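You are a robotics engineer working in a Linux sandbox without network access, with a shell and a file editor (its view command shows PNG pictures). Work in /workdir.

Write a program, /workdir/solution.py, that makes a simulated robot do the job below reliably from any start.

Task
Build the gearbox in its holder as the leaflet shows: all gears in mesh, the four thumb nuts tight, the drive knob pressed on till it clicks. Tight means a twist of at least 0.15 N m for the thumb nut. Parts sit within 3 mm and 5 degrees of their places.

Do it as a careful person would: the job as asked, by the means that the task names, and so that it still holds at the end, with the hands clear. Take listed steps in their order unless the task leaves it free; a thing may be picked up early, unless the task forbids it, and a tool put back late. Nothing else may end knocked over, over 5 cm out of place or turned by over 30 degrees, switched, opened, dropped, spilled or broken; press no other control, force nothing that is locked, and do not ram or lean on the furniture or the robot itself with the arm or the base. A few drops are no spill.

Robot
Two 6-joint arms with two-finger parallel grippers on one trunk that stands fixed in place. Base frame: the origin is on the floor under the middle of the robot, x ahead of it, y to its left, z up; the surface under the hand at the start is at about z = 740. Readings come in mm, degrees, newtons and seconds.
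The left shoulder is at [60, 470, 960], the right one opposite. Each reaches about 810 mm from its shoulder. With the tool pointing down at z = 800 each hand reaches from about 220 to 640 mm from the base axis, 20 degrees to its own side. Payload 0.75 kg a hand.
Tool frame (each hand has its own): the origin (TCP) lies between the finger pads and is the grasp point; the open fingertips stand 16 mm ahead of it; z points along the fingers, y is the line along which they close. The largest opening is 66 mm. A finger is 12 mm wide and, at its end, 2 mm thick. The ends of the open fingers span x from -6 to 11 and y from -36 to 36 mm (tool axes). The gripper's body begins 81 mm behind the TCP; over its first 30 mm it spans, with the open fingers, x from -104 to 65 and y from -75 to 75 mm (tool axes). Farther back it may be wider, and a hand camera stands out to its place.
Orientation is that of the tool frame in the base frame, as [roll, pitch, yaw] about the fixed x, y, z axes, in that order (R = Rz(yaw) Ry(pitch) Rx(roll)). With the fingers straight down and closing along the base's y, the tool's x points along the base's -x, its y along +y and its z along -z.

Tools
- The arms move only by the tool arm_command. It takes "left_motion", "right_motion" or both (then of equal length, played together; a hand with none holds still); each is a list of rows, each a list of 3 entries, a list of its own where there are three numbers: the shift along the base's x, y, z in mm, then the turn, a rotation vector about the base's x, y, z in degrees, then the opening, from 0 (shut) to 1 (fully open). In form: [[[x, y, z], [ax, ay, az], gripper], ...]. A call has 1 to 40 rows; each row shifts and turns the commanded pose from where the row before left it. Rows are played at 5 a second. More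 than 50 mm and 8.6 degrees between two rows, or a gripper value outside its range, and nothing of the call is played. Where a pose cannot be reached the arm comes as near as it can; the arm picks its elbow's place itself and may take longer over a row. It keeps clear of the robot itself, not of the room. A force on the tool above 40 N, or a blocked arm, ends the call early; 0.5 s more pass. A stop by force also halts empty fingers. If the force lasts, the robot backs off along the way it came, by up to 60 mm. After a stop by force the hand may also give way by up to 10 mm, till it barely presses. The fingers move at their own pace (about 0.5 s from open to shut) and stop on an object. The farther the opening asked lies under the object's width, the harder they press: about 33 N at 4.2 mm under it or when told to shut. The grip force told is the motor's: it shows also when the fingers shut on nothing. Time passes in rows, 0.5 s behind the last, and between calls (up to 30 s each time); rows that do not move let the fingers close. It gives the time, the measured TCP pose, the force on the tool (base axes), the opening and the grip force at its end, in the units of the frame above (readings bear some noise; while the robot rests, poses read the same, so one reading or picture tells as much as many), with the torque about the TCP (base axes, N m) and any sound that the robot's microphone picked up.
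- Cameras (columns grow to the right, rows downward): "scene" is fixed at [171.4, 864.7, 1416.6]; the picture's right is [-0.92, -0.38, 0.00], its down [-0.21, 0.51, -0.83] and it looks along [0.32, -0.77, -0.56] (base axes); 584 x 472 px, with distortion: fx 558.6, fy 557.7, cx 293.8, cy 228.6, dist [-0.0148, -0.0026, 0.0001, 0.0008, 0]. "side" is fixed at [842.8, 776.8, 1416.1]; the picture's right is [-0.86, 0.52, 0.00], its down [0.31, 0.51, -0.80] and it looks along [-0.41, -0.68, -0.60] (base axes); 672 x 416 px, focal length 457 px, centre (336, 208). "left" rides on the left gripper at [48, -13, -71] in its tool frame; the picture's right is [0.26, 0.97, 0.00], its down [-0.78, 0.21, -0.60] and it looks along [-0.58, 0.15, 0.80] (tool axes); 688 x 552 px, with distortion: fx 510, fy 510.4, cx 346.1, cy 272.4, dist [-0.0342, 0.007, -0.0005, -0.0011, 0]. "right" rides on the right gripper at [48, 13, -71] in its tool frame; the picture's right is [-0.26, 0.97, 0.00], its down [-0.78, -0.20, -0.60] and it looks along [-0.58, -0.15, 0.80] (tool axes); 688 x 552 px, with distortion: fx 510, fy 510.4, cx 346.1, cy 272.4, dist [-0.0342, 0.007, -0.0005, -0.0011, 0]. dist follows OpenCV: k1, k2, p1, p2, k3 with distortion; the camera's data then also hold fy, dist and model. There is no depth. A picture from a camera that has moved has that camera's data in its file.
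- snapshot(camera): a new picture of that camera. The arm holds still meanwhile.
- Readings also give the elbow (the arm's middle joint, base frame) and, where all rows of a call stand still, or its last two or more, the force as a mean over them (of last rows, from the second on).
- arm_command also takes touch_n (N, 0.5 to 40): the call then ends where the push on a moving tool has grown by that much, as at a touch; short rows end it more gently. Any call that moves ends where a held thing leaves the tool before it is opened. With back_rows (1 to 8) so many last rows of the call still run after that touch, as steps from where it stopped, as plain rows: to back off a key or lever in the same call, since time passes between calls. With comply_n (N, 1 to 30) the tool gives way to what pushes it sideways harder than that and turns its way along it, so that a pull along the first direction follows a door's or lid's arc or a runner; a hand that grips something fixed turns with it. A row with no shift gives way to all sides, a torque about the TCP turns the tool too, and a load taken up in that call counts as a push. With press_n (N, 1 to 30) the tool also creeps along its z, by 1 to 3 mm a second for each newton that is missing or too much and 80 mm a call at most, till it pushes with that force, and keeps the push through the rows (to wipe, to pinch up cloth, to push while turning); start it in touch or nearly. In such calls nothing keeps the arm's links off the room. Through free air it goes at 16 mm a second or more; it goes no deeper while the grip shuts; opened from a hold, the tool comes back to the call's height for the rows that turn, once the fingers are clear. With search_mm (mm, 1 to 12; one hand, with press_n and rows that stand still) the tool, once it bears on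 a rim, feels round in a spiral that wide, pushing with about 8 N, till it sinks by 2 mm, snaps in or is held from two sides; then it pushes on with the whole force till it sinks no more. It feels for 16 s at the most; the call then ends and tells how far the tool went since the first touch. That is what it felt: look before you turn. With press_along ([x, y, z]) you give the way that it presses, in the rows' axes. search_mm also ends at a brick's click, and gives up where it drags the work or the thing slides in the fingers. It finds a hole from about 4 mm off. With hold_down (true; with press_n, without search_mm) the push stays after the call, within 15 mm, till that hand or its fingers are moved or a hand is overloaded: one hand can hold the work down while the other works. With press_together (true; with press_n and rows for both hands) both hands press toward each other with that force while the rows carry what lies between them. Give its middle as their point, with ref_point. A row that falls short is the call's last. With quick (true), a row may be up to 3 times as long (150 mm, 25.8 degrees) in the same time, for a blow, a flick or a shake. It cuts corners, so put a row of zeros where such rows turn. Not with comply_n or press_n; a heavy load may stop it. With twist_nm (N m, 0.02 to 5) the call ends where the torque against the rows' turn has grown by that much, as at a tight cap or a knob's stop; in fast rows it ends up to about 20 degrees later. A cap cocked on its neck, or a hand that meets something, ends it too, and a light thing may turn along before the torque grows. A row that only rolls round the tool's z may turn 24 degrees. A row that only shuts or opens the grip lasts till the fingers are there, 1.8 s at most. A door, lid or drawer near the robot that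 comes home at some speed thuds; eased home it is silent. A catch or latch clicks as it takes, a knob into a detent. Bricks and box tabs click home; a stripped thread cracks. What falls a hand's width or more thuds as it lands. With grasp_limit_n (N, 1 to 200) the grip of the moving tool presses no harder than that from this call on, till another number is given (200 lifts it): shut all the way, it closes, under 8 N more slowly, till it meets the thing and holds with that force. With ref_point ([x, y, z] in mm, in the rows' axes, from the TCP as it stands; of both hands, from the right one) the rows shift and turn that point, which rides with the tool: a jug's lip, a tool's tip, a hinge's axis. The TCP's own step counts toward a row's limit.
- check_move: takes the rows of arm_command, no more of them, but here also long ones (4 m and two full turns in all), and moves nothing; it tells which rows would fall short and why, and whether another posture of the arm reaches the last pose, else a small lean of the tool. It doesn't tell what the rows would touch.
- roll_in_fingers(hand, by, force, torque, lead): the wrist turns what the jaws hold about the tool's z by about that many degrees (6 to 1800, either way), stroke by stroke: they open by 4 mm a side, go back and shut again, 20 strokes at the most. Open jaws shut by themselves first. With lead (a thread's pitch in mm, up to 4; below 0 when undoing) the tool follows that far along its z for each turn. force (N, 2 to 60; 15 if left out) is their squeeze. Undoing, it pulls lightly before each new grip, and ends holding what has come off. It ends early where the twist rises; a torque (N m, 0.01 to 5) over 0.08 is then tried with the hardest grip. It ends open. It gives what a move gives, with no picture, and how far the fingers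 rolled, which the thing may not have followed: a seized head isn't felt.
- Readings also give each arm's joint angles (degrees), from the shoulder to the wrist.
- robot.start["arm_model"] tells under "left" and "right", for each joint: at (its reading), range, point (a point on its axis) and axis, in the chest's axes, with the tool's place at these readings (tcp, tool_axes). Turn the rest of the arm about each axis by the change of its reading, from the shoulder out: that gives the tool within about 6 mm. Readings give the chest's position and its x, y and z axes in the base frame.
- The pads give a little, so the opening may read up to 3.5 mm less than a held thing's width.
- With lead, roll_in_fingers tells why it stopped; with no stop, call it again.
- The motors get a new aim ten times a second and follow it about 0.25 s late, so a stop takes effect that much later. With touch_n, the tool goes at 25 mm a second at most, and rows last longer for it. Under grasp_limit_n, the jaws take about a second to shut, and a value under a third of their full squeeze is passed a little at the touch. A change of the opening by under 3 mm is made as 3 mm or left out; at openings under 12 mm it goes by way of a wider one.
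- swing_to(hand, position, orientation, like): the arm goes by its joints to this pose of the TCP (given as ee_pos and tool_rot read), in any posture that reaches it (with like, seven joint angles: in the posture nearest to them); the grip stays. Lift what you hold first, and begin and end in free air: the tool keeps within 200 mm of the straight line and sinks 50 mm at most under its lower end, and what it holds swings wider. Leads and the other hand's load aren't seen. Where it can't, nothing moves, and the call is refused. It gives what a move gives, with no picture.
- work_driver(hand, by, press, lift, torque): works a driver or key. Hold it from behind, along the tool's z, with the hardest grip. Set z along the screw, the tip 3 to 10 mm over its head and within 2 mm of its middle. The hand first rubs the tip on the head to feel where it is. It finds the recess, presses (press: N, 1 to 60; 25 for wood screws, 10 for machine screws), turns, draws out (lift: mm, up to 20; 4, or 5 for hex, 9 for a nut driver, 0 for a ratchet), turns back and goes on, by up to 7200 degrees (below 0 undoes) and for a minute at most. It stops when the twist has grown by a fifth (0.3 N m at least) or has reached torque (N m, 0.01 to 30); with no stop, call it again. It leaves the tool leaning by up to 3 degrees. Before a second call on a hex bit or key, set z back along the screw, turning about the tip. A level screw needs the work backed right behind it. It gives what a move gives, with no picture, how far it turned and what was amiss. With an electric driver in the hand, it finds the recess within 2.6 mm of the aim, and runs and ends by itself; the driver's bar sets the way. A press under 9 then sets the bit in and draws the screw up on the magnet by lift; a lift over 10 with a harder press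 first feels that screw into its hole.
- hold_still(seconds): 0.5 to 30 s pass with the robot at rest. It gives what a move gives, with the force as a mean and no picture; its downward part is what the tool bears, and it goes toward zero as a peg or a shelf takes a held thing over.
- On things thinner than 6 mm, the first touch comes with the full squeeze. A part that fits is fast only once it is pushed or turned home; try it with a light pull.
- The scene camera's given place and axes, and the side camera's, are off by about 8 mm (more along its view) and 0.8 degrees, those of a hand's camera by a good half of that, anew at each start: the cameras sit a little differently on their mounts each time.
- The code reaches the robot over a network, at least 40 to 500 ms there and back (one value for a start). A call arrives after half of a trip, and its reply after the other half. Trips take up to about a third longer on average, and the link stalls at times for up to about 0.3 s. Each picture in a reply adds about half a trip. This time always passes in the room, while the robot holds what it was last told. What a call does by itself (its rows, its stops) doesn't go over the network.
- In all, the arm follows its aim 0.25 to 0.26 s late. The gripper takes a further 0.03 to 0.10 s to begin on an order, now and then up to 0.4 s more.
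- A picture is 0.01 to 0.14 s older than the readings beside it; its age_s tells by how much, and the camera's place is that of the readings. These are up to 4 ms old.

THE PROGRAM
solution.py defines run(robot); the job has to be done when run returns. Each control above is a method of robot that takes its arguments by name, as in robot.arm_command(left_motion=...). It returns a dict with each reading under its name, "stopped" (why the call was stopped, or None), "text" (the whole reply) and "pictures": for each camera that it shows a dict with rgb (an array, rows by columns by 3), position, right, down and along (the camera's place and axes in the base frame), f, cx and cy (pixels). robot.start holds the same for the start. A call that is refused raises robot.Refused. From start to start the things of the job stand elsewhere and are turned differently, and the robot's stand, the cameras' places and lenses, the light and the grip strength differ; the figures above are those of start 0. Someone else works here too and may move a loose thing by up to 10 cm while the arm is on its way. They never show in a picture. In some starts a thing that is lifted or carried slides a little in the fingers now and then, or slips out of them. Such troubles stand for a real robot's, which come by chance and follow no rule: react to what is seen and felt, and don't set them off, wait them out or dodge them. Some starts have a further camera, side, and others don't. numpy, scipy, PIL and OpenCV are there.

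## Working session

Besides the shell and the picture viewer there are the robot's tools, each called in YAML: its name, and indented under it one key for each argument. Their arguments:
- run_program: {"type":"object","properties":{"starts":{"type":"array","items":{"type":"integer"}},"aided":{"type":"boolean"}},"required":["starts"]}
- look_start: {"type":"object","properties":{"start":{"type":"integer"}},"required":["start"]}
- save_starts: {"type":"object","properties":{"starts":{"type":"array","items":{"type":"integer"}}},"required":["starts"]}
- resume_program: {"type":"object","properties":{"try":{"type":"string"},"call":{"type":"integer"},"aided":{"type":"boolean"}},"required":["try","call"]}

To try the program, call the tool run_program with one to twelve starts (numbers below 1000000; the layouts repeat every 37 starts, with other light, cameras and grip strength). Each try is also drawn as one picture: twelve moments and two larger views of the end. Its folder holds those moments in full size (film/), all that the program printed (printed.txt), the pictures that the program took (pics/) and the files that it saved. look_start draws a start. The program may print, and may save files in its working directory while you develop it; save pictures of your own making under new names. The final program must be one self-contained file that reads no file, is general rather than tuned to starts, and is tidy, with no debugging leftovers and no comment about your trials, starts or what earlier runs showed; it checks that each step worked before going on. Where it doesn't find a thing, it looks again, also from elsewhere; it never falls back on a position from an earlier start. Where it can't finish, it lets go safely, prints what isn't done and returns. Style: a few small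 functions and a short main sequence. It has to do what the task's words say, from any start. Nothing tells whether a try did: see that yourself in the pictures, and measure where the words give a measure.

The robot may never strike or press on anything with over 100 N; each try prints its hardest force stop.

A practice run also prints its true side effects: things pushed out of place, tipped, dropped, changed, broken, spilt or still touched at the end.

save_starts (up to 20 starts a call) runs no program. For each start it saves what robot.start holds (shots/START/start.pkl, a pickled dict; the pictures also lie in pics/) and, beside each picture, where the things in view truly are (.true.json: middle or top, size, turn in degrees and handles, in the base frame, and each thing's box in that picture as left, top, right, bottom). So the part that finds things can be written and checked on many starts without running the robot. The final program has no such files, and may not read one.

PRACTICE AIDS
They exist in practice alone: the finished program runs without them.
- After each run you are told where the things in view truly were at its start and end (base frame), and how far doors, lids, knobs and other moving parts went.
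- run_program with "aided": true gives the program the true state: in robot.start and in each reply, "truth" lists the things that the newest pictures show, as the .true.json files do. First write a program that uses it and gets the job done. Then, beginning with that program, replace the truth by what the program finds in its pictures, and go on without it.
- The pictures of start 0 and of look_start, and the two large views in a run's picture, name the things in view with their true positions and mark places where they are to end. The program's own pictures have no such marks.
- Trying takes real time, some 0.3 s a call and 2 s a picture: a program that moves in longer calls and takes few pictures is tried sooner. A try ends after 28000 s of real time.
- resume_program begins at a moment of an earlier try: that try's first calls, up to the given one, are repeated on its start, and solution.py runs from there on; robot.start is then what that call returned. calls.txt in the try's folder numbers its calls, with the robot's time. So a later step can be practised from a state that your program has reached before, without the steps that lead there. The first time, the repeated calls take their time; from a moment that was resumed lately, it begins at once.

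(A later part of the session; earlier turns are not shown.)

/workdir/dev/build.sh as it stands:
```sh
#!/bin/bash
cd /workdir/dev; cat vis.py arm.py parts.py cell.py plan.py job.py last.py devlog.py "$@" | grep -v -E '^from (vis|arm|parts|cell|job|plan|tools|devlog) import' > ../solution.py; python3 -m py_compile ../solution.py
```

```bash
cd /workdir/dev; cat job.py
```

```text
from plan import *

IN_HAND, SEATED = (2, 0.8, 2, 1.5, 10, 6), (0.7, 0.7, 5, 0.7, 0.7, 10)
PIVOTS = ((0, 0), (0, 3), (0, -3), (4, 0), (-4, 0), (0, 7), (0, -7), (10, 0), (-10, 0), (20, 0), (-20, 0), (35, 0), (-35, 0))
TRIES = 8


class Load:
    """A thing in a hand."""

    def __init__(self, cell, arm, thing, held):
        self.cell, self.arm, self.thing, self.part, self.held = cell, arm, thing, thing.part, held

    @property
    def pose(self):
        return self.arm.pose @ self.held

    def tool_for(self, T):
        return T @ inv(self.held)

    def height(self, goal):
        return self.pose[2, 3] - goal[2, 3]

    def feel(self):
        if self.arm.width < 0.6 * self.part.width:
            self.cell.load = None
            raise Setback('it is not in the fingers')
        self.thing.pose = upright(self.pose)

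    def look(self):
        """See how the thing lies in the fingers now; gives the picture."""
        self.feel()
        view, prior = View(self.arm), inv(self.arm.mount) @ self.held
        pads = upright(inv(self.held) @ shift(*PAD) @ turn(y=-180))
        others = [view.fingers, (HOLDER, inv(view.camera) @ self.cell.holder)]
        guesses = [prior @ pads @ turn(y=pitch, z=yaw) @ inv(pads) for pitch, yaw in PIVOTS]
        best, share = prior, 0
        for k in range(len(guesses) + 3):
            if k == len(PIVOTS):
                guesses += [T for _, T in view.search(self.part.shape, guesses, 40, others)] + 3 * [prior]
            T, matched, _ = view.fit(self.part.shape, guesses[k], IN_HAND, others, (10, 8, 6, 4, 3, 2, 2), prior, pads)
            if matched > share + 0.02:
                best, share = T, matched
            if share > (0.72 if k > 6 else 0.84):
                break
        say('  in hand', twist(inv(pads) @ inv(prior) @ best @ pads), 'share %.2f' % share, k, 'width', self.arm.width)  # dev
        LOG[-1].update(tag='held', fits=[(self.part.shape, best)])  # dev
        if share < 0.5:
            raise Setback('it cannot be made out in the fingers')
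        self.held = self.arm.mount @ best
        return view

    def reachable(self, T):
        tool = self.tool_for(T)
        return self.arm.stretch(tool) < STRETCH + 9 and clearance(apply(tool, hand_skin(self.part.width)), self.cell.posts(self.thing, T)) > -1

    def go(self, T, **options):
        self.arm.move(self.tool_for(T), **options)
        self.feel()

    def carry(self, T):
        self.cell.travel(self.arm, self.tool_for(T), hang=self.arm.pose[2, 3] - self.pose[2, 3])
        self.feel()

    def sink(self, goal, depth, guided, **options):
        """One short step down toward the goal; gives whether it went freely."""
        before = self.height(goal)
        free = self.arm.sink(depth, self.tool_for(shift(z=before - depth) @ goal) if guided else None, **options)
        say('   sink %.1f' % depth, twist(inv(goal) @ self.pose), 'F %.1f' % self.arm.push, 'g' * guided, options or '')  # dev
        self.feel()
        return before - self.height(goal) > (0.25 if free else 0.55) * depth

    def lower(self, goal, floor, guided=True):
        """Feel the way down till the thing is only floor above the goal, with one shake where it sticks."""
        while self.height(goal) > floor + 1:
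            depth = np.clip(self.height(goal) - floor, 2.5, 6 if guided else 4.5)
            if not self.sink(goal, depth, guided) and self.height(goal) > floor + 1.5 and not self.sink(goal, 3, guided, shake=1):
                return

    def let_go(self):
        self.thing.pose, self.cell.load = upright(self.pose), None
        self.arm.grip(min(self.part.width + 7, 66))
        self.arm.move(shift(z=30) @ self.arm.pose, speed=10, settle=False)

    def set_down(self, place):
        self.carry(shift(z=12) @ place)
        self.lower(place, -0.5)
        self.let_go()
        self.thing.pose[2, 3] = TABLE


class Step:
    """How a part goes in. seats() gives the poses that will do. Heights above the seat: the entries, at which it
    meets something that it has to fit; firm, below which it finds the rest of its way alone; and floor, to let go."""

    def __init__(self, part, seats, entries, firm, floor=1.5, finish=Load.let_go):
        self.part, self.seats, self.entries, self.firm, self.floor, self.finish = part, seats, entries, firm, floor, finish

    def seat_near(self, T):
        """The seat that is turned most nearly as this pose is."""
        seats = [seat @ copy for seat in self.seats() for copy in self.part.copies()]
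        seat = min(seats, key=lambda seat: abs(wrap(yaw_of(seat) - yaw_of(T))))
        return frame(seat[:3, 3], upright(T)[:3, :3]) if not self.part.period else seat


def see(cell, view, thing, guesses, reach, spread):
    """The thing's pose if the picture shows it near one of the guesses, else None."""
    turns = (0, -8, 8) if thing.part.period else (0,)
    found = [view.match(thing.shape, [T @ turn(z=a) for a in turns], reach, spread, cell.around(thing, T)) for T in guesses]
    T, share, seen = max(found, key=lambda find: find[1] * (find[2] > 0.15))
    say('  see', thing.part.name, twist(inv(guesses[0]) @ T), 'share %.2f seen %.2f' % (share, seen))  # dev
    LOG[-1].update(tag='see'), LOG[-1].setdefault('fits', []).append((thing.shape, inv(view.camera) @ T))  # dev
    return T if share > 0.58 and seen > 0.15 else None


def take(cell, arm, thing, goals):
    """Pick a loose thing up in a grip that suits the goals; gives the load and the goal that it suits."""
    part = thing.part
    T = see(cell, cell.watch(arm, apply(thing.pose, (0, 0, part.height / 2))), thing, [thing.pose], 24, STANDING)
    if T is None or abs(T[2, 3] - thing.pose[2, 3]) > 5:
        raise Setback('it is not where it was')
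    thing.pose = upright(T)
    merit, pick, goal = choose_grip(cell, arm, thing, goals)
    if pick is None:
        raise Setback('there is no room to grip it')
    say('  grip', arm.name, 'merit %.1f lean %.0f swing %.0f' % (merit, 180 - tilt_of(pick), arm.swing(pick)), thing.pose[:3, 3])  # dev
    grip = inv(thing.pose) @ pick
    cell.travel(arm, shift(z=part.height - part.tips + 14) @ pick, opening=min(part.width + 14, 66))
    arm.line_up(pick, PAD, 10, 1.3)
    arm.sink(arm.pose[2, 3] - pick[2, 3])
    say('  at pick', twist(inv(pick) @ arm.pose), 'F %.1f' % arm.push)  # dev
    arm.grip(0, grasp_limit_n=200)
    held = inv(arm.pose) @ thing.pose
    cell.load = load = Load(cell, arm, thing, shift(y=-apply(held @ grip, PAD)[1]) @ held)
    load.feel()
    arm.move(shift(z=30) @ arm.pose, speed=8)
    load.look()
    return load, goal


def enter(load, step, goal):
    """Bring the load down from above its first entry; gives whether it got firmly in."""
    cell, part = load.cell, load.part
    lever = 50 if part in (RING, COVER) else 13 if part in GEARS else 2
    for entry in step.entries:
        target = goal.copy()
        if goal[2, 3] + entry > PLATE + SHAFT_TOP - 3:
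            target[:2, 3] += cell.core.pose[:2, 3] - step.seat_near(goal)[:2, 3]
        load.arm.line_up(load.tool_for(shift(z=entry - 0.5) @ target), load.held[:3, 3], lever, 0.5)
        load.sink(target, load.height(target) - entry - 0.5, False)
        load.lower(target, max(entry - 4, step.floor), guided=False)
        if load.height(target) > max(entry - 2.3, step.firm):
            return False
    load.lower(goal, step.floor)
    return load.height(goal) < step.firm


def insert(load, step, goal):
    """Carry the load over its seat and lower it in, looking again and starting anew where it sticks."""
    above, low, goal = shift(z=step.entries[0] + 13), shift(z=step.floor), step.seat_near(goal)
    if not (load.reachable(low @ goal) and load.reachable(above @ goal)):
        raise Setback('it lies badly in the fingers')
    load.carry(above @ goal)
    load.arm.heard.clear()
    for twist_by in (0, 0, 8, -8, 15):
        view = load.look()
        error = load.cell.register(view)
        goal = step.seat_near(goal)
        if not load.reachable(low @ goal):
            raise Setback('it lies badly in the fingers')
        if enter(load, step, error @ goal @ turn(z=twist_by * (load.part in GEARS))):
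            return step.finish(load)
        say('  stuck at %.1f' % load.height(goal))  # dev
        load.go(above @ upright(load.pose) @ shift(z=-load.height(goal)), speed=5)
    raise Setback('it does not go in')


def is_seated(cell, arm, thing, step):
    """Look whether the thing sits in its seat; where it sits higher, its pose is noted."""
    seat = step.seat_near(thing.pose)
    for swing in (0, 30):
        view = cell.watch(arm, apply(seat, (0, 0, thing.part.height / 2)), swing=swing)
        T = see(cell, view, thing, [seat], 12, SEATED)
        if T is None or T[2, 3] - seat[2, 3] > 2:
            T = see(cell, view, thing, [shift(z=z) @ seat for z in (0, 5, 10, 15, 20, *step.entries)], 12, SEATED)
        if T is not None:
            thing.pose = upright(T)
            thing.built = T[2, 3] - seat[2, 3] < 2
            if thing.built:
                take_in(cell, thing, seat)
                cell.register(view)
            return thing.built
    seek(cell, arm, thing)
    return False


def take_in(cell, thing, seat):
    """Make a seated thing part of what is known of the gearbox."""
    thing.pose[2, 3] = seat[2, 3]
    if thing.part in (RING, COVER):
        cell.casing.add(thing.shape, seat[2, 3] - PLATE)
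    elif thing.part in (OUTPUT, MIDDLE, SUN):
        cell.core, thing.shape = thing, shaft_shape(32) if thing.part is SUN else carrier_shape(thing.part.posts[0, 3])
    elif thing.part is PLANET:
        count = sum(other.built and other.part is PLANET for other in cell.things)
        cell.core.shape = carrier_shape(cell.core.part.posts[0, 3], (count - 1) % 3 + 1)


def seek(cell, arm, thing):
    """Look for a thing that is not where it was: round that place first, then all over the table."""
    cell.things.remove(thing)
    count = len(cell.things)
    for distance, swing in ((260, 0), (330, 30), (330, -30)):
        cell.note([cell.watch(arm, np.r_[thing.pose[:2, 3], TABLE], distance, swing)])
        if len(cell.things) > count:
            return
    find_all(cell)


def find_all(cell):
    for swing in (0, 7, -7):
        if any(cell.note(cell.sweep(arm, swing)) for arm in cell.arms):
            return


def put_away(cell):
    """Set down on a free place of the table whatever a hand holds."""
    load = cell.load
    if load:
        places = [shift(*place[:3, 3]) @ turn(z=yaw_of(load.pose) + a) for place in free_places(cell, load.thing)[:240:4] for a in range(-90, 91, 30)]
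        hand, posts = hand_skin(load.part.width, min(load.part.width + 7, 66)), cell.posts(load.thing)
        load.set_down(best_pose(load.arm, map(load.tool_for, places), hand, posts)[1] @ load.held)


def next_pick(cell, step):
    """Arm and thing for the next pick, and where to take it: to its seats, or to a place on the way (then last: False)."""
    loose = [thing for thing in cell.things if thing.part is step.part and not thing.built]
    if not loose:
        raise Unfinished(f'no {step.part.name} can be found')
    astray = [thing for thing in loose if cell.is_over_gearbox(thing.pose)]
    seats = [shift(z=step.floor) @ seat for seat in step.seats()]
    arm, thing, goals = choose_way(cell, astray or loose, seats)
    return arm, thing, goals, goals is seats


def install(cell, step):
    """Build one part in, and try anew where something goes amiss."""
    for _ in range(TRIES):
        arm, thing, goals, direct = next_pick(cell, step)
        try:
            load, goal = take(cell, arm, thing, goals)
            if not direct:
                load.set_down(goal)
                continue
            insert(load, step, goal)
            thing.built = step.part is KNOB
        except Setback as trouble:
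            print(f'{step.part.name}: {trouble}')
            budget(cell)  # dev
            if cell.load:
                put_away(cell)
                continue
        if not cell.is_over_gearbox(thing.pose):
            seek(cell, arm, thing)
        elif thing.built or is_seated(cell, arm, thing, step):
            mark(cell, step.part.name + ' %d' % sum(t.built and t.part is step.part for t in cell.things))  # dev
            return thing
        else:  # dev
            budget(cell)  # dev
    raise Unfinished(f'the {step.part.name} would not go in')


def planet_seat(cell, k):
    """Pose of a planet on a pin of the carrier, with its teeth in the ring's gaps."""
    x, y, z = apply(inv(cell.holder) @ cell.core.pose, (*PINS[k], cell.core.part.posts[0, 3]))
    return cell.holder @ shift(x, y, z) @ turn(z=15 - 2 * np.degrees(np.arctan2(y, x)))


def sun_seats(cell, rise):
    """Poses of a gear amid the carrier's planets, with its teeth in their gaps."""
    T = inv(cell.holder) @ cell.core.pose
    x, y, z = apply(T, (0, 0, cell.core.part.posts[0, 3] + rise))
    return [cell.holder @ shift(x / 2, y / 2, z) @ turn(z=4 * yaw_of(T) + a) for a in range(0, 120, 30)]


def survey(cell):
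    """Find the holder, learn the arms' errors on it, and find the parts."""
    for arm in cell.arms:
        cell.park(arm)
    for swing in (0, 7, -7):
        views = [view for arm in cell.arms for view in cell.sweep(arm, swing)]
        cell.holder, cell.sightings = cell.spot_holder(views), []
        if cell.holder is not None and all(cell.calibrate(arm) or cell.calibrate(arm) for arm in cell.arms[::-1]):
            say(len(cell.sightings), twist(cell.holder), np.linalg.norm(cell.adjust(), axis=1).max())  # dev
            if not cell.note(views):
                say('missing', len(cell.things))  # dev
                find_all(cell)
            say(*[(t.part.name[:3], t.pose[:2, 3].round().astype(int).tolist()) for t in cell.things])  # dev
            mark(cell, 'survey')  # dev
            return
    raise Unfinished('the holder cannot be made out')
```

```bash
cd /workdir/dev; cat last.py devlog.py
```

```text
from job import *

NUT_FREE, NUT_NEARLY_HOME, PITCH, TWIST = 82.2, 77.6, 1.0, 0.3
CROSSWISE = STUDS[[0, 2, 1, 3]]


def row_angle(T):
    """How far a row may turn the hand round an upright axis: the more it leans, the less."""
    return min(20, 5 / max(np.hypot(*T[:2, 2]), 0.01))


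def turn_nut(arm, axis, by, **options):
    """Turn what the hand holds clockwise round the upright through axis, bearing down a little.

    Gives the twist felt at the end (N m), and whether the fingers went round as meant."""
    start, n = arm.pose, int(by / row_angle(arm.pose)) + 1
    poses = [shift(*axis) @ turn(z=-a) @ shift(*-axis) @ shift(z=-PITCH * a / 360) @ start for a in by * np.arange(1, n + 1) / n]
    try:
        arm.play(arm.aims_along(poses, push=3)[0], quick=True, **options)
    except Setback as trouble:
        say('  ', trouble)  # dev
        pass
    felt = arm.moment @ arm.pose[:3, 2] / arm.pose[2, 2]
    say('  turned %d' % by, twist(inv(poses[-1]) @ arm.pose), 'z %.1f' % (apply(arm.pose, PAD)[2] - PLATE), 'w', arm.width, arm.reply[arm.name + '_grip_force'], arm.reply[arm.name + '_contact_force'], arm.moment, 'tz %.2f' % felt, 't', arm.reply['time'])  # dev
    return felt, not arm.reply['stopped'] and np.linalg.norm(apply(arm.pose, PAD) - apply(poses[-1], PAD)) < 4


def start_thread(load):
    """Give a nut that sits on the tip of its stud a first turn, and let go."""
    arm, axis = load.arm, load.pose[:3, 3]
    hand, posts = hand_skin(NUT.width, NUT.width + 7), load.cell.posts(load.thing, load.pose)
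    room = next((a for a in range(10, 240, 10) if rate(arm, shift(*axis) @ turn(z=-a) @ shift(*-axis) @ arm.pose, hand, posts) < -20), 240)
    turn_nut(arm, axis, max(room - 10, 20))
    load.let_go()


class Stroke:
    """The poses in which one arm turns a nut, from the first grip to the last."""

    def __init__(self, cell, nut, stud):
        self.cell, self.nut, self.axis = cell, nut, apply(cell.holder, (*stud, 0))
        hand, posts = hand_skin(NUT.width, NUT.width + 14), cell.posts(nut, nut.pose)
        ways = [(*best_stroke(arm, [shift(*self.axis + (0, 0, NUT_NEARLY_HOME)) @ copy @ NUT.grips(lean)[0] for copy in NUT.copies()],
                              hand, posts), lean, arm) for arm in cell.arms for lean in LEANS]
        merit, self.poses, lean, self.arm = max(ways, key=lambda way: way[0] + len(way[1]) / 3 - way[2] / 12)
        if merit == -np.inf:
            raise Unfinished('no hand can turn a thumb nut')
        self.angle = 10 * len(self.poses) - 10
        say('  strokes', self.arm.name, 'merit %.1f' % merit, lean, self.angle)  # dev
        cell.use(self.arm)
        cell.travel(self.arm, shift(z=24) @ self.lifted(self.poses[0]), opening=NUT.width + 14)
        self.arm.move(self.lifted(self.poses[0]), speed=6)

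    @property
    def level(self):
        return self.nut.pose[2, 3] - PLATE

    def lifted(self, T):
        return shift(z=self.level - NUT_NEARLY_HOME) @ T

    def look(self):
        """See how far down the nut is."""
        guesses = [shift(*self.axis[:2], self.nut.pose[2, 3] + z) for z in (0, 3, -3)]
        T = see(self.cell, View(self.arm), self.nut, guesses, 12, SEATED)
        if T is None:
            raise Setback('it is not on its stud')
        self.nut.pose = shift(*self.axis[:2], T[2, 3])
        say('  nut at %.2f' % self.level, twist(inv(self.lifted(self.poses[0])) @ self.arm.pose))  # dev

    def go_back(self):
        """Open the fingers and take them back to the first grip."""
        arm = self.arm
        arm.grip(NUT.width + 14)
        arm.anchor()
        back = wrap(heading_of(self.poses[0]) - heading_of(arm.pose) - 150) + 150
        angles = np.linspace(-back, 0, int(abs(back) / (1.2 * row_angle(arm.pose))) + 2)[1:]
        aims = arm.aims_along([shift(*self.axis) @ turn(z=a) @ shift(*-self.axis) @ self.lifted(self.poses[0]) for a in angles])[0]
        arm.play(aims + aims[-1:], quick=True)
        if np.linalg.norm(apply(arm.pose, PAD) - apply(self.lifted(self.poses[0]), PAD)) > 3.5:
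            arm.move(self.lifted(self.poses[0]), speed=5)

    def leave(self):
        self.arm.grip(NUT.width + 14)
        self.arm.move(shift(z=30) @ self.arm.pose, speed=10, settle=False)


def run_down(cell, nut, stud):
    """Spin a nut down till it is just short of the cover."""
    stroke, idle = Stroke(cell, nut, stud), 0
    stroke.look()
    while stroke.level > NUT_NEARLY_HOME + 0.15:
        before, turned, smooth = stroke.level, 0, True
        while smooth and turned < 500 and stroke.level > NUT_NEARLY_HOME + 0.1:
            by = min(stroke.angle, 360 * (stroke.level - NUT_NEARLY_HOME) / PITCH)
            stroke.arm.grip(0, grasp_limit_n=15)
            smooth = turn_nut(stroke.arm, stroke.axis, by, twist_nm=0.2)[1]
            nut.pose[2, 3], turned = nut.pose[2, 3] - PITCH * by / 360 * smooth, turned + by
            stroke.go_back()
        stroke.look()
        idle = idle + 1 if before - stroke.level < 0.3 else 0
        if idle > 3 or idle and stroke.level < NUT_NEARLY_HOME + 1:
            break
    stroke.leave()
    if stroke.level > NUT_FREE - 2:
        raise Unfinished('a thumb nut does not run down its thread')


def tighten(cell, nut, stud):
    """Turn a nut on in short steps till the wrist feels that it is tight."""
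    stroke, tight = Stroke(cell, nut, stud), 0
    for _ in range(4 + 720 // stroke.angle):
        stroke.arm.grip(0, grasp_limit_n=22)
        for _ in range(stroke.angle // 15):
            felt, smooth = turn_nut(stroke.arm, stroke.axis, 15)
            if felt > TWIST or not smooth:
                tight += felt > 0.6 * TWIST
                break
        if tight == 2:
            stroke.arm.grip(NUT.width + 14)  # dev
            stroke.look()  # dev
            return stroke.leave()
        stroke.go_back()
    stroke.leave()
    raise Unfinished('a thumb nut does not get tight')


def press_home(load):
    """Push the knob down its shaft, harder and harder, till it clicks; then let go."""
    arm = load.arm
    for push in (10, 16, 21, 25, 29, 33, 0, 20, 27, 33):
        if arm.heard:
            break
        if push:
            arm.sink(1.5, push=push)
        else:
            arm.grip(KNOB.width + 7)
            arm.grip(0)
        say('  press', push, twist(inv(load.cell.holder) @ load.pose), arm.reply[arm.name + '_contact_force'], arm.width)  # dev
    clicked = bool(arm.heard)
    load.let_go()
    if not clicked:
        raise Unfinished('the drive knob does not click home')


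def at(cell, z, place=(0, 0), turns=(0,)):
    """Seats at this height over the base plate."""
    return lambda: [cell.holder @ shift(*place, z) @ turn(z=a) for a in turns]


def stack(cell):
    """The leaflet's steps up to the nuts, in their order."""
    planets = [Step(PLANET, lambda k=k: [planet_seat(cell, k)], [19.5], 7) for k in range(3)]
    return [Step(OUTPUT, at(cell, -8.6, turns=range(0, 120, 15)), [8.6], 3.5, 1),
            Step(RING, at(cell, 0), [STUD_TOP], STUD_TOP - 6), *planets,
            Step(MIDDLE, lambda: sun_seats(cell, 1), [11.1], 5),
            Step(RING, at(cell, 30), [STUD_TOP - 30], STUD_TOP - 36), *planets,
            Step(SUN, lambda: sun_seats(cell, 0), [12.1], 6),
            Step(COVER, at(cell, 60), [SHAFT_TOP - 60, STUD_TOP - 60], 18),
            Step(BEARING, at(cell, 79), [SHAFT_TOP - 79], 8, 5)]


def fasten(cell):
    nuts = []
    for stud in CROSSWISE:
        nuts.append(install(cell, Step(NUT, at(cell, NUT_FREE, stud), [STUD_TOP - NUT_FREE], 1.3, -0.8, start_thread)))
        run_down(cell, nuts[-1], stud)
        mark(cell, 'down %d' % len(nuts))  # dev
    for nut, stud in zip(nuts[::-1], CROSSWISE[::-1]):
        tighten(cell, nut, stud)
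        mark(cell, 'tight %d %d' % tuple(np.sign(stud)))  # dev


def knob_on(cell):
    arm = min(cell.arms, key=lambda arm: np.linalg.norm(arm.shoulder - cell.holder[:3, 3]))
    cell.register(cell.watch(arm, apply(cell.holder, (0, 0, SHAFT_TOP))))
    install(cell, Step(KNOB, lambda: [shift(*cell.core.pose[:2, 3], PLATE + 91)], [SHAFT_TOP - 91], 4.5, 0.5, press_home))


def run(robot):
    robot = Counted(robot)  # dev
    cell = Cell(robot)
    try:
        survey(cell)
        for step in stack(cell):
            install(cell, step)
        fasten(cell)
        knob_on(cell)
        print('The gearbox is built.')
    except (Unfinished, Setback) as trouble:
        print(f'Not done: {trouble}.')
    finally:  # dev
        dump(cell)  # dev
    cell.watch(cell.arms[cell.busy == 'right'], apply(cell.holder, (0, 0, 60)), 240); dump(cell)  # dev
    for arm in cell.arms:
        cell.park(arm)
    say('== end', SETBACKS[0], 'setbacks;', [k for k in MARKS if 'setb' not in k][-1])  # dev
import pickle, time, os
LOG, TAG, CALLS, TRACE, SETBACKS = [], [''], [0], [], [0, 6]
_look = Arm.look
def _logged(self):
    d = _look(self)
    LOG.append(dict(tag=TAG[0], cam=self.name, pic={**d, 'rgb': cv2.imencode('.jpg', np.ascontiguousarray(d['rgb']), [1, 97, cv2.IMWRITE_JPEG_SAMPLING_FACTOR, cv2.IMWRITE_JPEG_SAMPLING_FACTOR_444])[1]}, q=self.q.copy(), width=self.width, time=self.reply.get('time'), call=CALLS[0]))
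    print(f'  [pic {len(LOG) - 1} call {CALLS[0]} t {self.reply["time"]:.0f}]')
    return d
Arm.look = _logged
np.set_printoptions(suppress=True, precision=2, linewidth=170)
class Counted:
    def __init__(self, robot): self._r = robot
    def __getattr__(self, k):
        v = getattr(self._r, k)
        if k in ('start', 'Refused'): return v
        def call(*a, **kw):
            CALLS[0] += 1
            r = v(*a, **kw)
            if k != 'snapshot':
                TRACE.append((CALLS[0], k, kw, {a: b for a, b in r.items() if a not in ('pictures', 'truth', 'text')}))
                odd = [l for l in r['text'].split('\n') if not l.startswith(('time', 'left', 'right', 'chest'))]
                if odd: print('  !!', CALLS[0], odd, [a for a in r if not a.startswith(('time', 'left', 'right', 'chest', 'text', 'stopped'))])
            return r
        return call
def budget(c):
    SETBACKS[0] += 1; mark(c, 'setback %d' % SETBACKS[0])
    if SETBACKS[0] > SETBACKS[1]: raise Unfinished('dev budget')
def state(c):
    return pickle.dumps(dict(holder=c.holder, stand=c.stand, busy=c.busy, things=[(t.part.name, t.pose, t.built) for t in c.things], calls=CALLS[0],
        arms=[{k: v for k, v in a.__dict__.items() if k != 'robot'} for a in c.arms], load=c.load and (c.load.arm.name, c.things.index(c.load.thing), c.load.held)))
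MARKS = {}
def mark(c, name):
    MARKS[name] = state(c); print(f'== {name}: call {CALLS[0]} t {max(a.reply["time"] for a in c.arms):.0f} cpu {time.process_time():.0f} real {time.time() - T0:.0f}', flush=True)
    pickle.dump(MARKS, open('marks.pkl', 'wb'))
T0 = time.time()
def restore(robot, run, name):
    s = pickle.loads(pickle.load(open(f'/workdir/runs/{run}/marks.pkl', 'rb'))[name])
    c = Cell.__new__(Cell); c.holder, c.stand, c.sightings, c.things, c.arms = s['holder'], s['stand'], [], [], []
    c.busy, c.casing, c.core, c.load = s.get('busy'), plate_shape(), None, None
    for n, T, b in s['things']: c.things.append(Thing(next(p for p in PARTS if p.name == n), T))
    for t, (n, T, b) in sorted(zip(c.things, s['things']), key=lambda p: p[0].pose[2, 3] + 3 * (p[0].part in (SUN, MIDDLE))):
        if b:
            t.built = True
            take_in(c, t, c.holder @ shift(z=30 * round((T[2, 3] - PLATE) / 30)) if t.part in (RING, COVER) else T)
    for d in s['arms']:
        a = Arm.__new__(Arm); a.__dict__.update(d); a.robot = robot; c.arms.append(a)
        a.heard = []
        if 'leads' not in d:
            a.leads, a.doubts = LEADS.copy(), np.array([np.diag(spread ** 2) for spread in LEAD_SPREAD])
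            a.read(robot.start if robot and a.name + '_ee_pos' in robot.start else a.reply); a.anchored = False
    for a in c.arms:
        if not hasattr(a, 'command'): a.command, a.anchored = a.motor_pose(a.at_ease()), False
    if s.get('load'): c.load = Load(c, c.arms[s['load'][0] == 'right'], c.things[s['load'][1]], s['load'][2])
    CALLS[0] = s['calls']
    return c
def dump(c, **more):
    log = [{**l, 'fits': [(sh.__dict__, T) for sh, T in l.get('fits', [])]} for l in LOG]
    pickle.dump(dict(log=log, trace=TRACE, holder=c.holder, cal={a.name: a.errors for a in c.arms}, leads={a.name: a.leads for a in c.arms}, **more), open('log.pkl', 'wb'))
def say(*a): print(*a, flush=True)
```

```bash
cd /workdir/dev; cat vis.py parts.py
```

```text
import cv2
import numpy as np
from scipy.spatial import ConvexHull
from scipy.spatial.transform import Rotation


def frame(pos=(0, 0, 0), rot=None):
    T = np.eye(4)
    T[:3, 3] = pos
    if rot is not None:
        T[:3, :3] = rot
    return T


def turn(x=0.0, y=0.0, z=0.0):
    return frame(rot=Rotation.from_rotvec([x, y, z], degrees=True).as_matrix())


def shift(x=0.0, y=0.0, z=0.0):
    return frame((x, y, z))


def inv(T):
    return frame(-T[:3, :3].T @ T[:3, 3], T[:3, :3].T)


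def apply(T, P):
    return np.asarray(P, float) @ T[:3, :3].T + T[:3, 3]


def twist(T):
    return np.r_[T[:3, 3], Rotation.from_matrix(T[:3, :3]).as_rotvec(degrees=True)]


def untwist(v):
    return shift(*v[:3]) @ turn(*v[3:])


def yaw_of(T):
    return np.degrees(np.arctan2(T[1, 0] - T[0, 1], T[0, 0] + T[1, 1]))


def tilt_of(T):
    return np.degrees(np.arccos(np.clip(T[2, 2], -1, 1)))


def upright(T):
    return shift(*T[:3, 3]) @ turn(z=yaw_of(T))


def wrap(angle, period=360):
    return (angle + period / 2) % period - period / 2


class Shape:
    """Edges that a part shows, and the solids that hide what lies behind it."""

    def __init__(self):
        self.points, self.tangents = np.zeros((0, 3)), np.zeros((0, 3))
        self.walls, self.tubes, self.hulls = np.zeros((0, 4)), [], []

    def edge(self, P, T):
        self.points, self.tangents = np.r_[self.points, P], np.r_[self.tangents, T]

    def circle(self, r, z, x=0.0, y=0.0, n=40):
        a = np.arange(n) * 2 * np.pi / n
        self.edge(np.c_[x + r * np.cos(a), y + r * np.sin(a), np.full(n, z)], np.c_[-np.sin(a), np.cos(a), 0 * a])

    def line(self, p, q, n):
        p, q = np.array(p, float), np.array(q, float)
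        self.edge(p + np.outer((np.arange(n) + 0.5) / n, q - p), np.tile((q - p) / np.linalg.norm(q - p), (n, 1)))

    def wall(self, r, z0, z1, x=0.0, y=0.0, n=6):
        z = z0 + (np.arange(n) + 0.5) / n * (z1 - z0)
        self.walls = np.r_[self.walls, np.c_[np.full(n, x), np.full(n, y), z, np.full(n, r)]]

    def tube(self, r, z0, z1, x=0.0, y=0.0, bore=0.0):
        self.tubes.append((x, y, r, bore, z0, z1))

    def drum(self, r, z0, z1, x=0.0, y=0.0, bore=0.0, n=32):
        self.circle(r, z1, x, y, n)
        self.circle(r, z0, x, y, n)
        self.wall(r, z0, z1, x, y, n // 6)
        self.tube(r, z0, z1, x, y, bore)
        if bore:
            self.circle(bore, z1, x, y, n * 2 // 3)

    def pin(self, z0, z1, x=0.0, y=0.0):
        """A steel pin with a chamfered top."""
        self.drum(3.9, z0, z1 - 1.4, x, y, n=12)
        self.wall(3.9, z0, z1 - 1.4, x, y, 8)
        self.circle(2.65, z1, x, y, 12)
        self.tube(2.65, z1 - 1.6, z1, x, y)

    def gear(self, height):
        """Twelve teeth with pointed ends, one of them along x."""
        self.tube(9.5, 0, height)
        lo, hi = 1.4, height - 1.4
        for k in range(12):
            T = turn(z=30 * k)
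            self.hull(apply(T, [(r, s * w, z) for r, w in ((9, 1.6), (11.8, 1.6), (13.6, 0.55)) for s in (-1, 1) for z in (lo, hi)]))
            for s in (-1, 1):
                self.line(*apply(T, [(13.6, 0.55 * s, lo), (13.6, 0.55 * s, hi)]), 3)
                self.line(*apply(T, [(10, 0.95 * s, height), (12, 0.95 * s, height)]), 2)
                for z in (lo, hi):
                    self.line(*apply(T, [(11.8, 1.6 * s, z), (13.6, 0.55 * s, z)]), 1)
                    self.line(*apply(T, [(10, 1.6 * s, z), (11.8, 1.6 * s, z)]), 1)

    def hull(self, corners):
        self.hulls.append(np.unique(ConvexHull(corners).equations.round(6), axis=0))

    def box(self, hx, hy, z0, z1, x=0.0, y=0.0):
        self.hull([(x + i * hx, y + j * hy, z) for i in (-1, 1) for j in (-1, 1) for z in (z0, z1)])

    def add(self, other, z):
        """Take in another shape of round parts, raised by z."""
        self.edge(other.points + (0, 0, z), other.tangents)
        self.walls = np.r_[self.walls, other.walls + (0, 0, z, 0)]
        self.tubes += [(*tube[:4], tube[4] + z, tube[5] + z) for tube in other.tubes]

    def samples(self, eye):
        """Points and tangents of all edges, with the outlines of round walls as seen from the eye."""
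        d = eye[:2] - self.walls[:, :2]
        a, b = np.arctan2(d[:, 1], d[:, 0]), np.arccos(np.minimum(self.walls[:, 3] / np.hypot(*d.T), 1))
        sides = [self.walls[:, :3] + self.walls[:, 3:] * np.c_[np.cos(c), np.sin(c), 0 * c] for c in (a + b, a - b)]
        return np.vstack([self.points] + sides), np.r_[self.tangents, np.tile([0, 0, 1.0], (2 * len(d), 1))]

    def hides(self, P, eye):
        """Which points lie behind this shape's solids; all in the shape's own frame."""
        D = eye - P
        span = np.linalg.norm(D, axis=1)
        D = D / span[:, None] + 1e-9
        hidden = np.zeros(len(P), bool)
        for x, y, r, bore, z0, z1 in self.tubes:
            t = (np.array([[z0 + 0.05], [z1 - 0.05]]) - P[:, 2]) / D[:, 2]
            lo, hi = np.maximum(t.min(0), 0), np.minimum(t.max(0), span)
            a, off = (D[:, :2] ** 2).sum(1), P[:, :2] - (x, y)
            mid = -(off * D[:, :2]).sum(1) / a
            miss = (off ** 2).sum(1) - mid ** 2 * a
            inside = []
            for radius in (r - 0.05, bore + 0.05):
                half = np.sqrt(np.maximum(radius ** 2 - miss, 0) / a)
                inside.append(np.maximum(np.minimum(hi, mid + half) - np.maximum(lo, mid - half), 0))
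            hidden |= inside[0] - inside[1] > 0.2
        for planes in self.hulls:
            rate, gap = D @ planes[:, :3].T, P @ planes[:, :3].T + planes[:, 3] + 0.05
            t = -gap / rate
            lo = np.maximum(np.where(rate < 0, t, -1e9).max(1), 0)
            hidden |= np.minimum(np.where(rate > 0, t, 1e9).min(1), span) - lo > 0.2
        return hidden


class Picture:
    """One camera picture; poses handed to it are in the camera's frame."""

    def __init__(self, data):
        self.rgb = np.ascontiguousarray(data['rgb'])
        self.focal = np.array([data['f'], data.get('fy', data['f'])])
        self.centre = np.array([data['cx'], data['cy']])
        self.dist = np.array(data.get('dist', np.zeros(5)), float)
        self.size = np.array(self.rgb.shape[1::-1])
        self.smooth = cv2.GaussianBlur(self.rgb.astype(np.float32), (0, 0), 0.7)
        self._slopes = None

    def project(self, P):
        x, y = (P[:, :2] / np.maximum(P[:, 2:], 1.0)).T
        k1, k2, p1, p2, _ = self.dist
        r2 = np.minimum(x * x + y * y, 2.0)
        k = 1 + k1 * r2 + k2 * r2 * r2
        return self.centre + self.focal * np.c_[x * k + 2 * p1 * x * y + p2 * (r2 + 2 * x * x),
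                                                y * k + 2 * p2 * x * y + p1 * (r2 + 2 * y * y)]

    def rays(self, uv):
        K = np.array([[self.focal[0], 0, self.centre[0]], [0, self.focal[1], self.centre[1]], [0, 0, 1]])
        flat = cv2.undistortPoints(np.array(uv, float).reshape(-1, 1, 2), K, self.dist).reshape(-1, 2)
        return np.c_[flat, np.ones(len(flat))]

    def colours(self, uv):
        uv = uv.astype(np.float32)
        flat = uv.reshape(len(uv), -1, 2)
        out = cv2.remap(self.smooth, flat[..., 0], flat[..., 1], cv2.INTER_LINEAR, borderMode=cv2.BORDER_REPLICATE)
        return out.reshape(uv.shape[:-1] + (3,))

    def outline(self, shape, T, others=()):
        """Index, point, pixel and picture normal of each edge sample that is in plain view."""
        eye = inv(T)[:3, 3]
        P, tangent = shape.samples(eye)
        C = apply(T, P)
        uv = self.project(C)
        along = self.project(apply(T, P + 0.1 * tangent)) - uv
        length = np.linalg.norm(along, axis=1)
        seen = (C[:, 2] > 20) & (uv > 4).all(1) & (uv < self.size - 5).all(1) & (length * C[:, 2] > 10)
        seen[seen] = ~shape.hides(P[seen], eye)
        for other, U in others:
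            seen[seen] = ~other.hides(apply(inv(U), C[seen]), inv(U)[:3, 3])
        return np.flatnonzero(seen), P[seen], uv[seen], along[seen, ::-1] * (1, -1) / length[seen, None]

    def find_edges(self, uv, normal, reach):
        """Offset along each normal to the likeliest colour step, and that step's strength."""
        s = np.arange(-np.ceil(reach) - 1, np.ceil(reach) + 1.1, 0.5)
        line = uv[:, None] + s[:, None] * normal[:, None]
        side = normal[:, None, ::-1] * (1, -1)
        profile = sum(self.colours(line + k * side) for k in (-1.2, 0, 1.2)) / 3
        step = np.linalg.norm(profile[:, 2:] - profile[:, :-2], axis=2)
        light = np.sqrt(profile[:, 2:-2].mean(2) + 25) / 10
        peak = (step[:, 1:-1] >= step[:, 2:]) & (step[:, 1:-1] > step[:, :-2])
        merit = peak * np.sqrt(step[:, 1:-1] / light) * np.exp(-0.5 * (s[2:-2] / (0.7 * reach)) ** 2)
        best, rows = merit.argmax(1), np.arange(len(uv))
        a, b, c = (step[rows, best + k] for k in range(3))
        offset = s[best + 2] + 0.25 * (a - c) / np.minimum(a - 2 * b + c, -1e-6)
        found = merit[rows, best] > 0
        return offset * found, b * found / light[rows, best]

    def slopes(self):
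        """Half-size maps of how strongly the colour changes in each of eight directions."""
        if self._slopes is None:
            small = np.sqrt(cv2.pyrDown(self.smooth) + 10)
            gx, gy = (cv2.Sobel(small, cv2.CV_32F, *d, scale=0.125) for d in ((1, 0), (0, 1)))
            maps = [np.linalg.norm(gx * np.cos(a) + gy * np.sin(a), axis=2) for a in np.arange(8) * np.pi / 8]
            sharp = [np.minimum(np.maximum(maps[i] - maps[(i + 4) % 8], 0), 0.7) for i in range(8)]
            self._slopes = [cv2.GaussianBlur(cv2.dilate(m, np.ones((3, 3))), (0, 0), 1.0).astype(np.float32) for m in sharp]
        return self._slopes

    def search(self, shape, guesses, reach, others=()):
        """The guesses, each swung about the camera to where its outline matches best; best first."""
        k = int(reach // 2) + 1
        maps = [np.pad(m, k) for m in self.slopes()]
        found = []
        for T in guesses:
            _, P, uv, normal = self.outline(shape, T, others)
            if len(uv) < 12:
                continue
            pick = slice(None, None, 1 + len(uv) // 250)
            bins = np.round(np.arctan2(normal[pick, 1], normal[pick, 0]) * 8 / np.pi).astype(int) % 8
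            score = sum(maps[b][v:v + 2 * k + 1, u:u + 2 * k + 1] for b, (u, v) in zip(bins, (uv[pick] / 2).round().astype(int)))
            move = 2.0 * (np.array(np.unravel_index(score.argmax(), score.shape))[::-1] - k)
            a, b = (r / np.linalg.norm(r) for r in self.rays([uv.mean(0), uv.mean(0) + move]))
            found.append((score.max() / len(bins), turn(*np.degrees(np.cross(a, b))) @ T))
        return sorted(found, key=lambda f: -f[0])

    def fit(self, shape, T, spread, others=(), reaches=(6, 4, 3, 2, 2), prior=None, about=np.eye(4)):
        """Pose whose edges lie on the picture's, held near the prior by spread (mm, degrees) in a frame on the shape.

        Also gives the share of the visible edge that was matched, and the pose's information matrix."""
        prior = T if prior is None else prior
        hold = np.array([twist(inv(about) @ untwist(e) @ about) for e in 0.01 * np.eye(6)]) * 100 / spread
        hold = hold @ hold.T
        share, info = 0.0, hold
        for reach in reaches:
            _, P, uv, normal = self.outline(shape, T, others)
            if len(P) < 12:
                return T, 0.0, hold
            offset, strength = self.find_edges(uv, normal, reach)
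            goal = uv + offset[:, None] * normal
            trust = np.clip((strength - 1.5) / 5, 0, 1)
            for _ in range(3):
                C = apply(T, P)
                miss = ((goal - self.project(C)) * normal).sum(1)
                g = normal * self.focal / C[:, 2:]
                g = np.c_[g, -(g * C[:, :2]).sum(1) / C[:, 2]] @ T[:3, :3]
                J = np.c_[g, np.radians(np.cross(P, g))]
                w = trust / (1 + (miss / (0.2 * reach + 0.1)) ** 2)
                info = J.T @ (J * w[:, None]) + hold
                T = T @ untwist(np.linalg.solve(info, J.T @ (w * miss) + hold @ twist(inv(T) @ prior)))
            share = float(np.mean((np.abs(miss) < 1.0) & (strength > 2.5)))
        return T, share, info
from arm import *

TABLE, PLATE = 740.0, 754.2
STUDS = 35.355 * np.array([(1, 1), (-1, 1), (-1, -1), (1, -1)])
STUD_TOP, SHAFT_TOP = 84.2, 99.7
PAD = np.array([3.2, 0, 13])
PINS = 24 * np.array([(1, 0), (-0.5, 0.866), (-0.5, -0.866)])


def plate_shape():
    """The base plate with its studs, from the middle of its top."""
    m = Shape()
    for s in (-1, 1):
        m.line((50.1 * s, -45, 0), (50.1 * s, 45, 0), 30)
        m.line((-45, 50.1 * s, 0), (45, 50.1 * s, 0), 30)
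    for x, y in STUDS:
        m.wall(2.9, 2, STUD_TOP - 4, x, y, 20)
        m.tube(2.9, 0, STUD_TOP - 3, x, y)
        m.circle(1.9, STUD_TOP, x, y, 12)
        m.circle(2.9, 0, x, y, 12)
    m.circle(12.3, 0)
    m.box(50.1, 50.1, -10, 0)
    return m


def holder_shape():
    """The base plate in its holder."""
    m = plate_shape()
    for s in (-1, 1):
        m.line((64.9 * s, -68, -10), (64.9 * s, 68, -10), 20)
        m.line((-58, 74.9 * s, -10), (58, 74.9 * s, -10), 20)
    for x, y in np.sign(STUDS):
        m.circle(3.95, -9.55, 57.07 * x, 67.08 * y, 12)
    m.box(64.9, 74.9, -13, -10)
    return m


def finger_corners(width, side):
    """Corners of one finger in the tool's frame."""
    levels = ((16.3, -1, 8.4, -0.1, 1.5), (-18, -23.4, 14.7, 3.5, 17.3), (-35, -30, 18, 5.2, 26), (-75, -32, 25, 5.2, 28))
    return np.array([(x, side * (width / 2 + y), z) for z, *span in levels for x in span[:2] for y in span[2:]])


def fingers_shape(width):
    m = Shape()
    for side in (-1, 1):
        m.hull(finger_corners(width, side))
    return m


def skin(corners):
    """Points about 5 mm apart on the faces of a solid, given as four corners for each of its levels."""
    rings = np.array(corners, float).reshape(-1, 4, 3)[:, [0, 1, 3, 2]]
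    faces = [rings[0]] + [(a[k - 1], a[k], b[k], b[k - 1]) for a, b in zip(rings, rings[1:]) for k in range(4)]
    points = []
    for a, b, c, d in faces:
        for u in np.linspace(0, 1, int(np.linalg.norm(c - d) / 5) + 2):
            points.append(np.linspace(a + u * (b - a), d + u * (c - d), int(np.linalg.norm(d - a) / 5) + 2))
    return np.vstack(points)


FINGER_SKIN = skin(finger_corners(0, 1))
BODY_SKIN = np.vstack([skin([(x, y, z) for z in levels for x in (x0, x1) for y in (-half, half)]) for x0, x1, half, *levels in
                       ((-40, 35, 77, -84, -110), (38, 66, 27, -66, -92), (-104, -40, 30, -81, -100), (-30, 35, 35, -110, -190))])


def hand_skin(*openings):
    return np.vstack([BODY_SKIN] + [(FINGER_SKIN + (0, w / 2, 0)) * (1, side, 1) for w in openings for side in (-1, 1)])


def clearance(points, posts):
    """How near the points come to upright cylinders (x, y, radius, top)."""
    posts = posts[(posts[:, :2] + posts[:, 2:3] + 20 > points[:, :2].min(0)).all(1) &
                  (posts[:, :2] - posts[:, 2:3] - 20 < points[:, :2].max(0)).all(1)]
    points = points[points[:, 2] < posts[:, 3].max(initial=0) + 20]
    side = np.hypot(points[:, :1] - posts[:, 0], points[:, 1:2] - posts[:, 1]) - posts[:, 2]
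    return np.maximum(side, points[:, 2:] - posts[:, 3]).min(initial=20)


def carrier_shape(disc, planets=0):
    """A carrier's disc and pins, with so many planets on them."""
    m = Shape()
    m.drum(28.9, disc - 7.1, disc, n=60)
    for x, y in PINS[planets:]:
        m.pin(disc, disc + 19.55, x, y)
    for x, y in PINS[:planets]:
        m.drum(7.47, disc + 12.1, disc + 21.1, x, y, 4.12)
        m.tube(13, disc, disc + 12, x, y)
    return m


def output_shape():
    m = carrier_shape(26.15)
    m.drum(12, 0, 9)
    m.tube(15, 9, 19)
    return m


def middle_shape():
    m = carrier_shape(28.8)
    m.gear(12.5)
    m.tube(7, 12.5, 21.7)
    return m


def planet_shape():
    m = Shape()
    m.gear(12.1)
    m.drum(7.47, 12.1, 21.1, bore=4.12)
    return m


def shaft_shape(foot):
    m = Shape()
    m.pin(foot, 52.5)
    return m


def sun_shape():
    m = shaft_shape(22.7)
    m.gear(12.9)
    m.drum(6.9, 12.9, 22.7)
    return m


def housing_shape(height, bore):
    m = Shape()
    m.drum(44, 0, height, n=80)
    m.tubes[0] = (0, 0, 44, bore, 0, height)
    for x, y in STUDS:
        m.drum(6.97, 0, height, x, y, 3.29, 24)
    return m


def ring_shape():
    m = housing_shape(29.5, 38.7)
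    m.circle(38.7, 0, n=60)
    for k in range(36):
        for s in (-1, 1):
            m.line(*apply(turn(z=10 * k), [(35, 0.62 * s, 29.5), (38.5, 1.7 * s, 29.5)]), 2)
    return m


def cover_shape():
    m = housing_shape(15.8, 0)
    m.drum(15.95, 15.8, 25.8, bore=11.95, n=40)
    m.circle(5.9, 19.2, n=20)
    return m


def bearing_shape():
    m = Shape()
    m.drum(10.97, 0, 7, bore=4.34)
    m.circle(9.41, 7)
    m.circle(6.03, 7, n=24)
    return m


def nut_shape():
    m = Shape()
    m.drum(11.03, 5.1, 14.6, bore=3.23, n=40)
    m.drum(8.2, 0, 5.1, n=24)
    return m


def knob_shape():
    m = Shape()
    m.drum(24.05, 7.8, 19.8, n=60)
    m.tube(10, 0, 7.8)
    return m


class Part:
    """One kind of part, upright, from the middle of its foot.

    colour: limits of hue, saturation and brightness (the table's is 1). period: the turn after which it looks
    the same, 0 if round. posts: upright cylinders (x, y, radius, top) that hold it, the first being its body.
    grip: the width between the pads, and the height of the fingertips."""

    def __init__(self, name, count, shape, colour, period, posts, grip, feet=(TABLE,)):
        self.name, self.count, self.shape, self.colour, self.period, self.feet = name, count, shape, colour, period, feet
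        self.posts, (self.width, self.tips) = np.array(posts, float), grip
        self.radius, self.height = (np.hypot(*self.posts[:, :2].T) + self.posts[:, 2]).max(), self.posts[:, 3].max()

    def yaws(self, step):
        return np.arange(0, self.period or 1, step)

    def copies(self):
        """The turns that leave the part as it is."""
        return [turn(z=a) for a in np.arange(0, 360, self.period or 10)]

    def grips(self, lean):
        """Poses of the tool, from the part, in which it can be gripped at this lean."""
        lowest = 3.3 * np.cos(np.radians(lean)) + 5.2 * np.sin(np.radians(lean))
        tool = shift(z=self.tips + lowest) @ leaning(0, lean) @ shift(*-PAD)
        if self is RING:
            return [turn(z=a) @ shift(39.3) @ turn(z=b) @ tool for a in (-15, -5, 5, 15) for b in (-90, 90)]
        if self in (OUTPUT, MIDDLE):
            return [shift(*PINS[0]) @ turn(z=180 + a) @ tool for a in range(-90, 91, 10)]
        return [turn(z=a) @ tool for a in self.yaws(10)]

    def posts_at(self, T):
        tops = apply(T, np.c_[self.posts[:, :2], self.posts[:, 3]])
        return np.c_[tops[:, :2], self.posts[:, 2], tops[:, 2]]


HOLDER = holder_shape()
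ORANGE = (14, 29, 0.63, 1, 0.5, 9)
OUTPUT = Part('output carrier', 1, output_shape(), ORANGE, 120, [(0, 0, 29, 26.2)] + [(x, y, 3.9, 45.7) for x, y in PINS], (7.8, 33))
MIDDLE = Part('middle carrier', 1, middle_shape(), (208, 236, 0.5, 1, 0.3, 9), 120,
              [(0, 0, 29, 28.8)] + [(x, y, 3.9, 48.4) for x, y in PINS], (7.8, 35.5))
RING = Part('ring gear', 2, ring_shape(), (-30, 330, 0, 0.27, 0.36, 1.3), 90,
            [(0, 0, 44, 29.5)] + [(x, y, 7, 29.5) for x, y in STUDS], (9.4, 19))
PLANET = Part('planet gear', 6, planet_shape(), (41, 60, 0.7, 1, 0.3, 9), 30, [(0, 0, 7.5, 21.1), (0, 0, 13.6, 12.1)], (15, 13.6))
SUN = Part('sun gear', 1, sun_shape(), (-15, 13, 0.62, 1, 0.2, 9), 30, [(0, 0, 3.9, 52.5), (0, 0, 7, 22.7), (0, 0, 13.6, 13)], (7.8, 30))
COVER = Part('cover', 1, cover_shape(), (155, 195, 0.45, 1, 0.15, 9), 90,
             [(0, 0, 16, 25.8), (0, 0, 44, 15.8)] + [(x, y, 7, 15.8) for x, y in STUDS], (31.9, 17.3))
BEARING = Part('ball bearing', 1, bearing_shape(), (208, 240, 0.33, 1, 0.3, 9), 0, [(0, 0, 11, 7)], (22, 2), (TABLE + 16, TABLE))
NUT = Part('thumb nut', 4, nut_shape(), (-30, 330, 0, 0.5, 0, 0.5), 0, [(0, 0, 11, 14.6)], (22, 5))
KNOB = Part('drive knob', 1, knob_shape(), ORANGE, 0, [(0, 0, 24.3, 19.8)], (48.3, 9))
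PARTS = (OUTPUT, MIDDLE, RING, PLANET, SUN, COVER, BEARING, NUT, KNOB)
GEARS = (MIDDLE, PLANET, SUN)
```

```bash
cd /workdir/dev; ./build.sh; nproc; free -g | head -2
```

```text
2
               total        used        free      shared  buff/cache   available
Mem:               3           0           3           0           0           3
```

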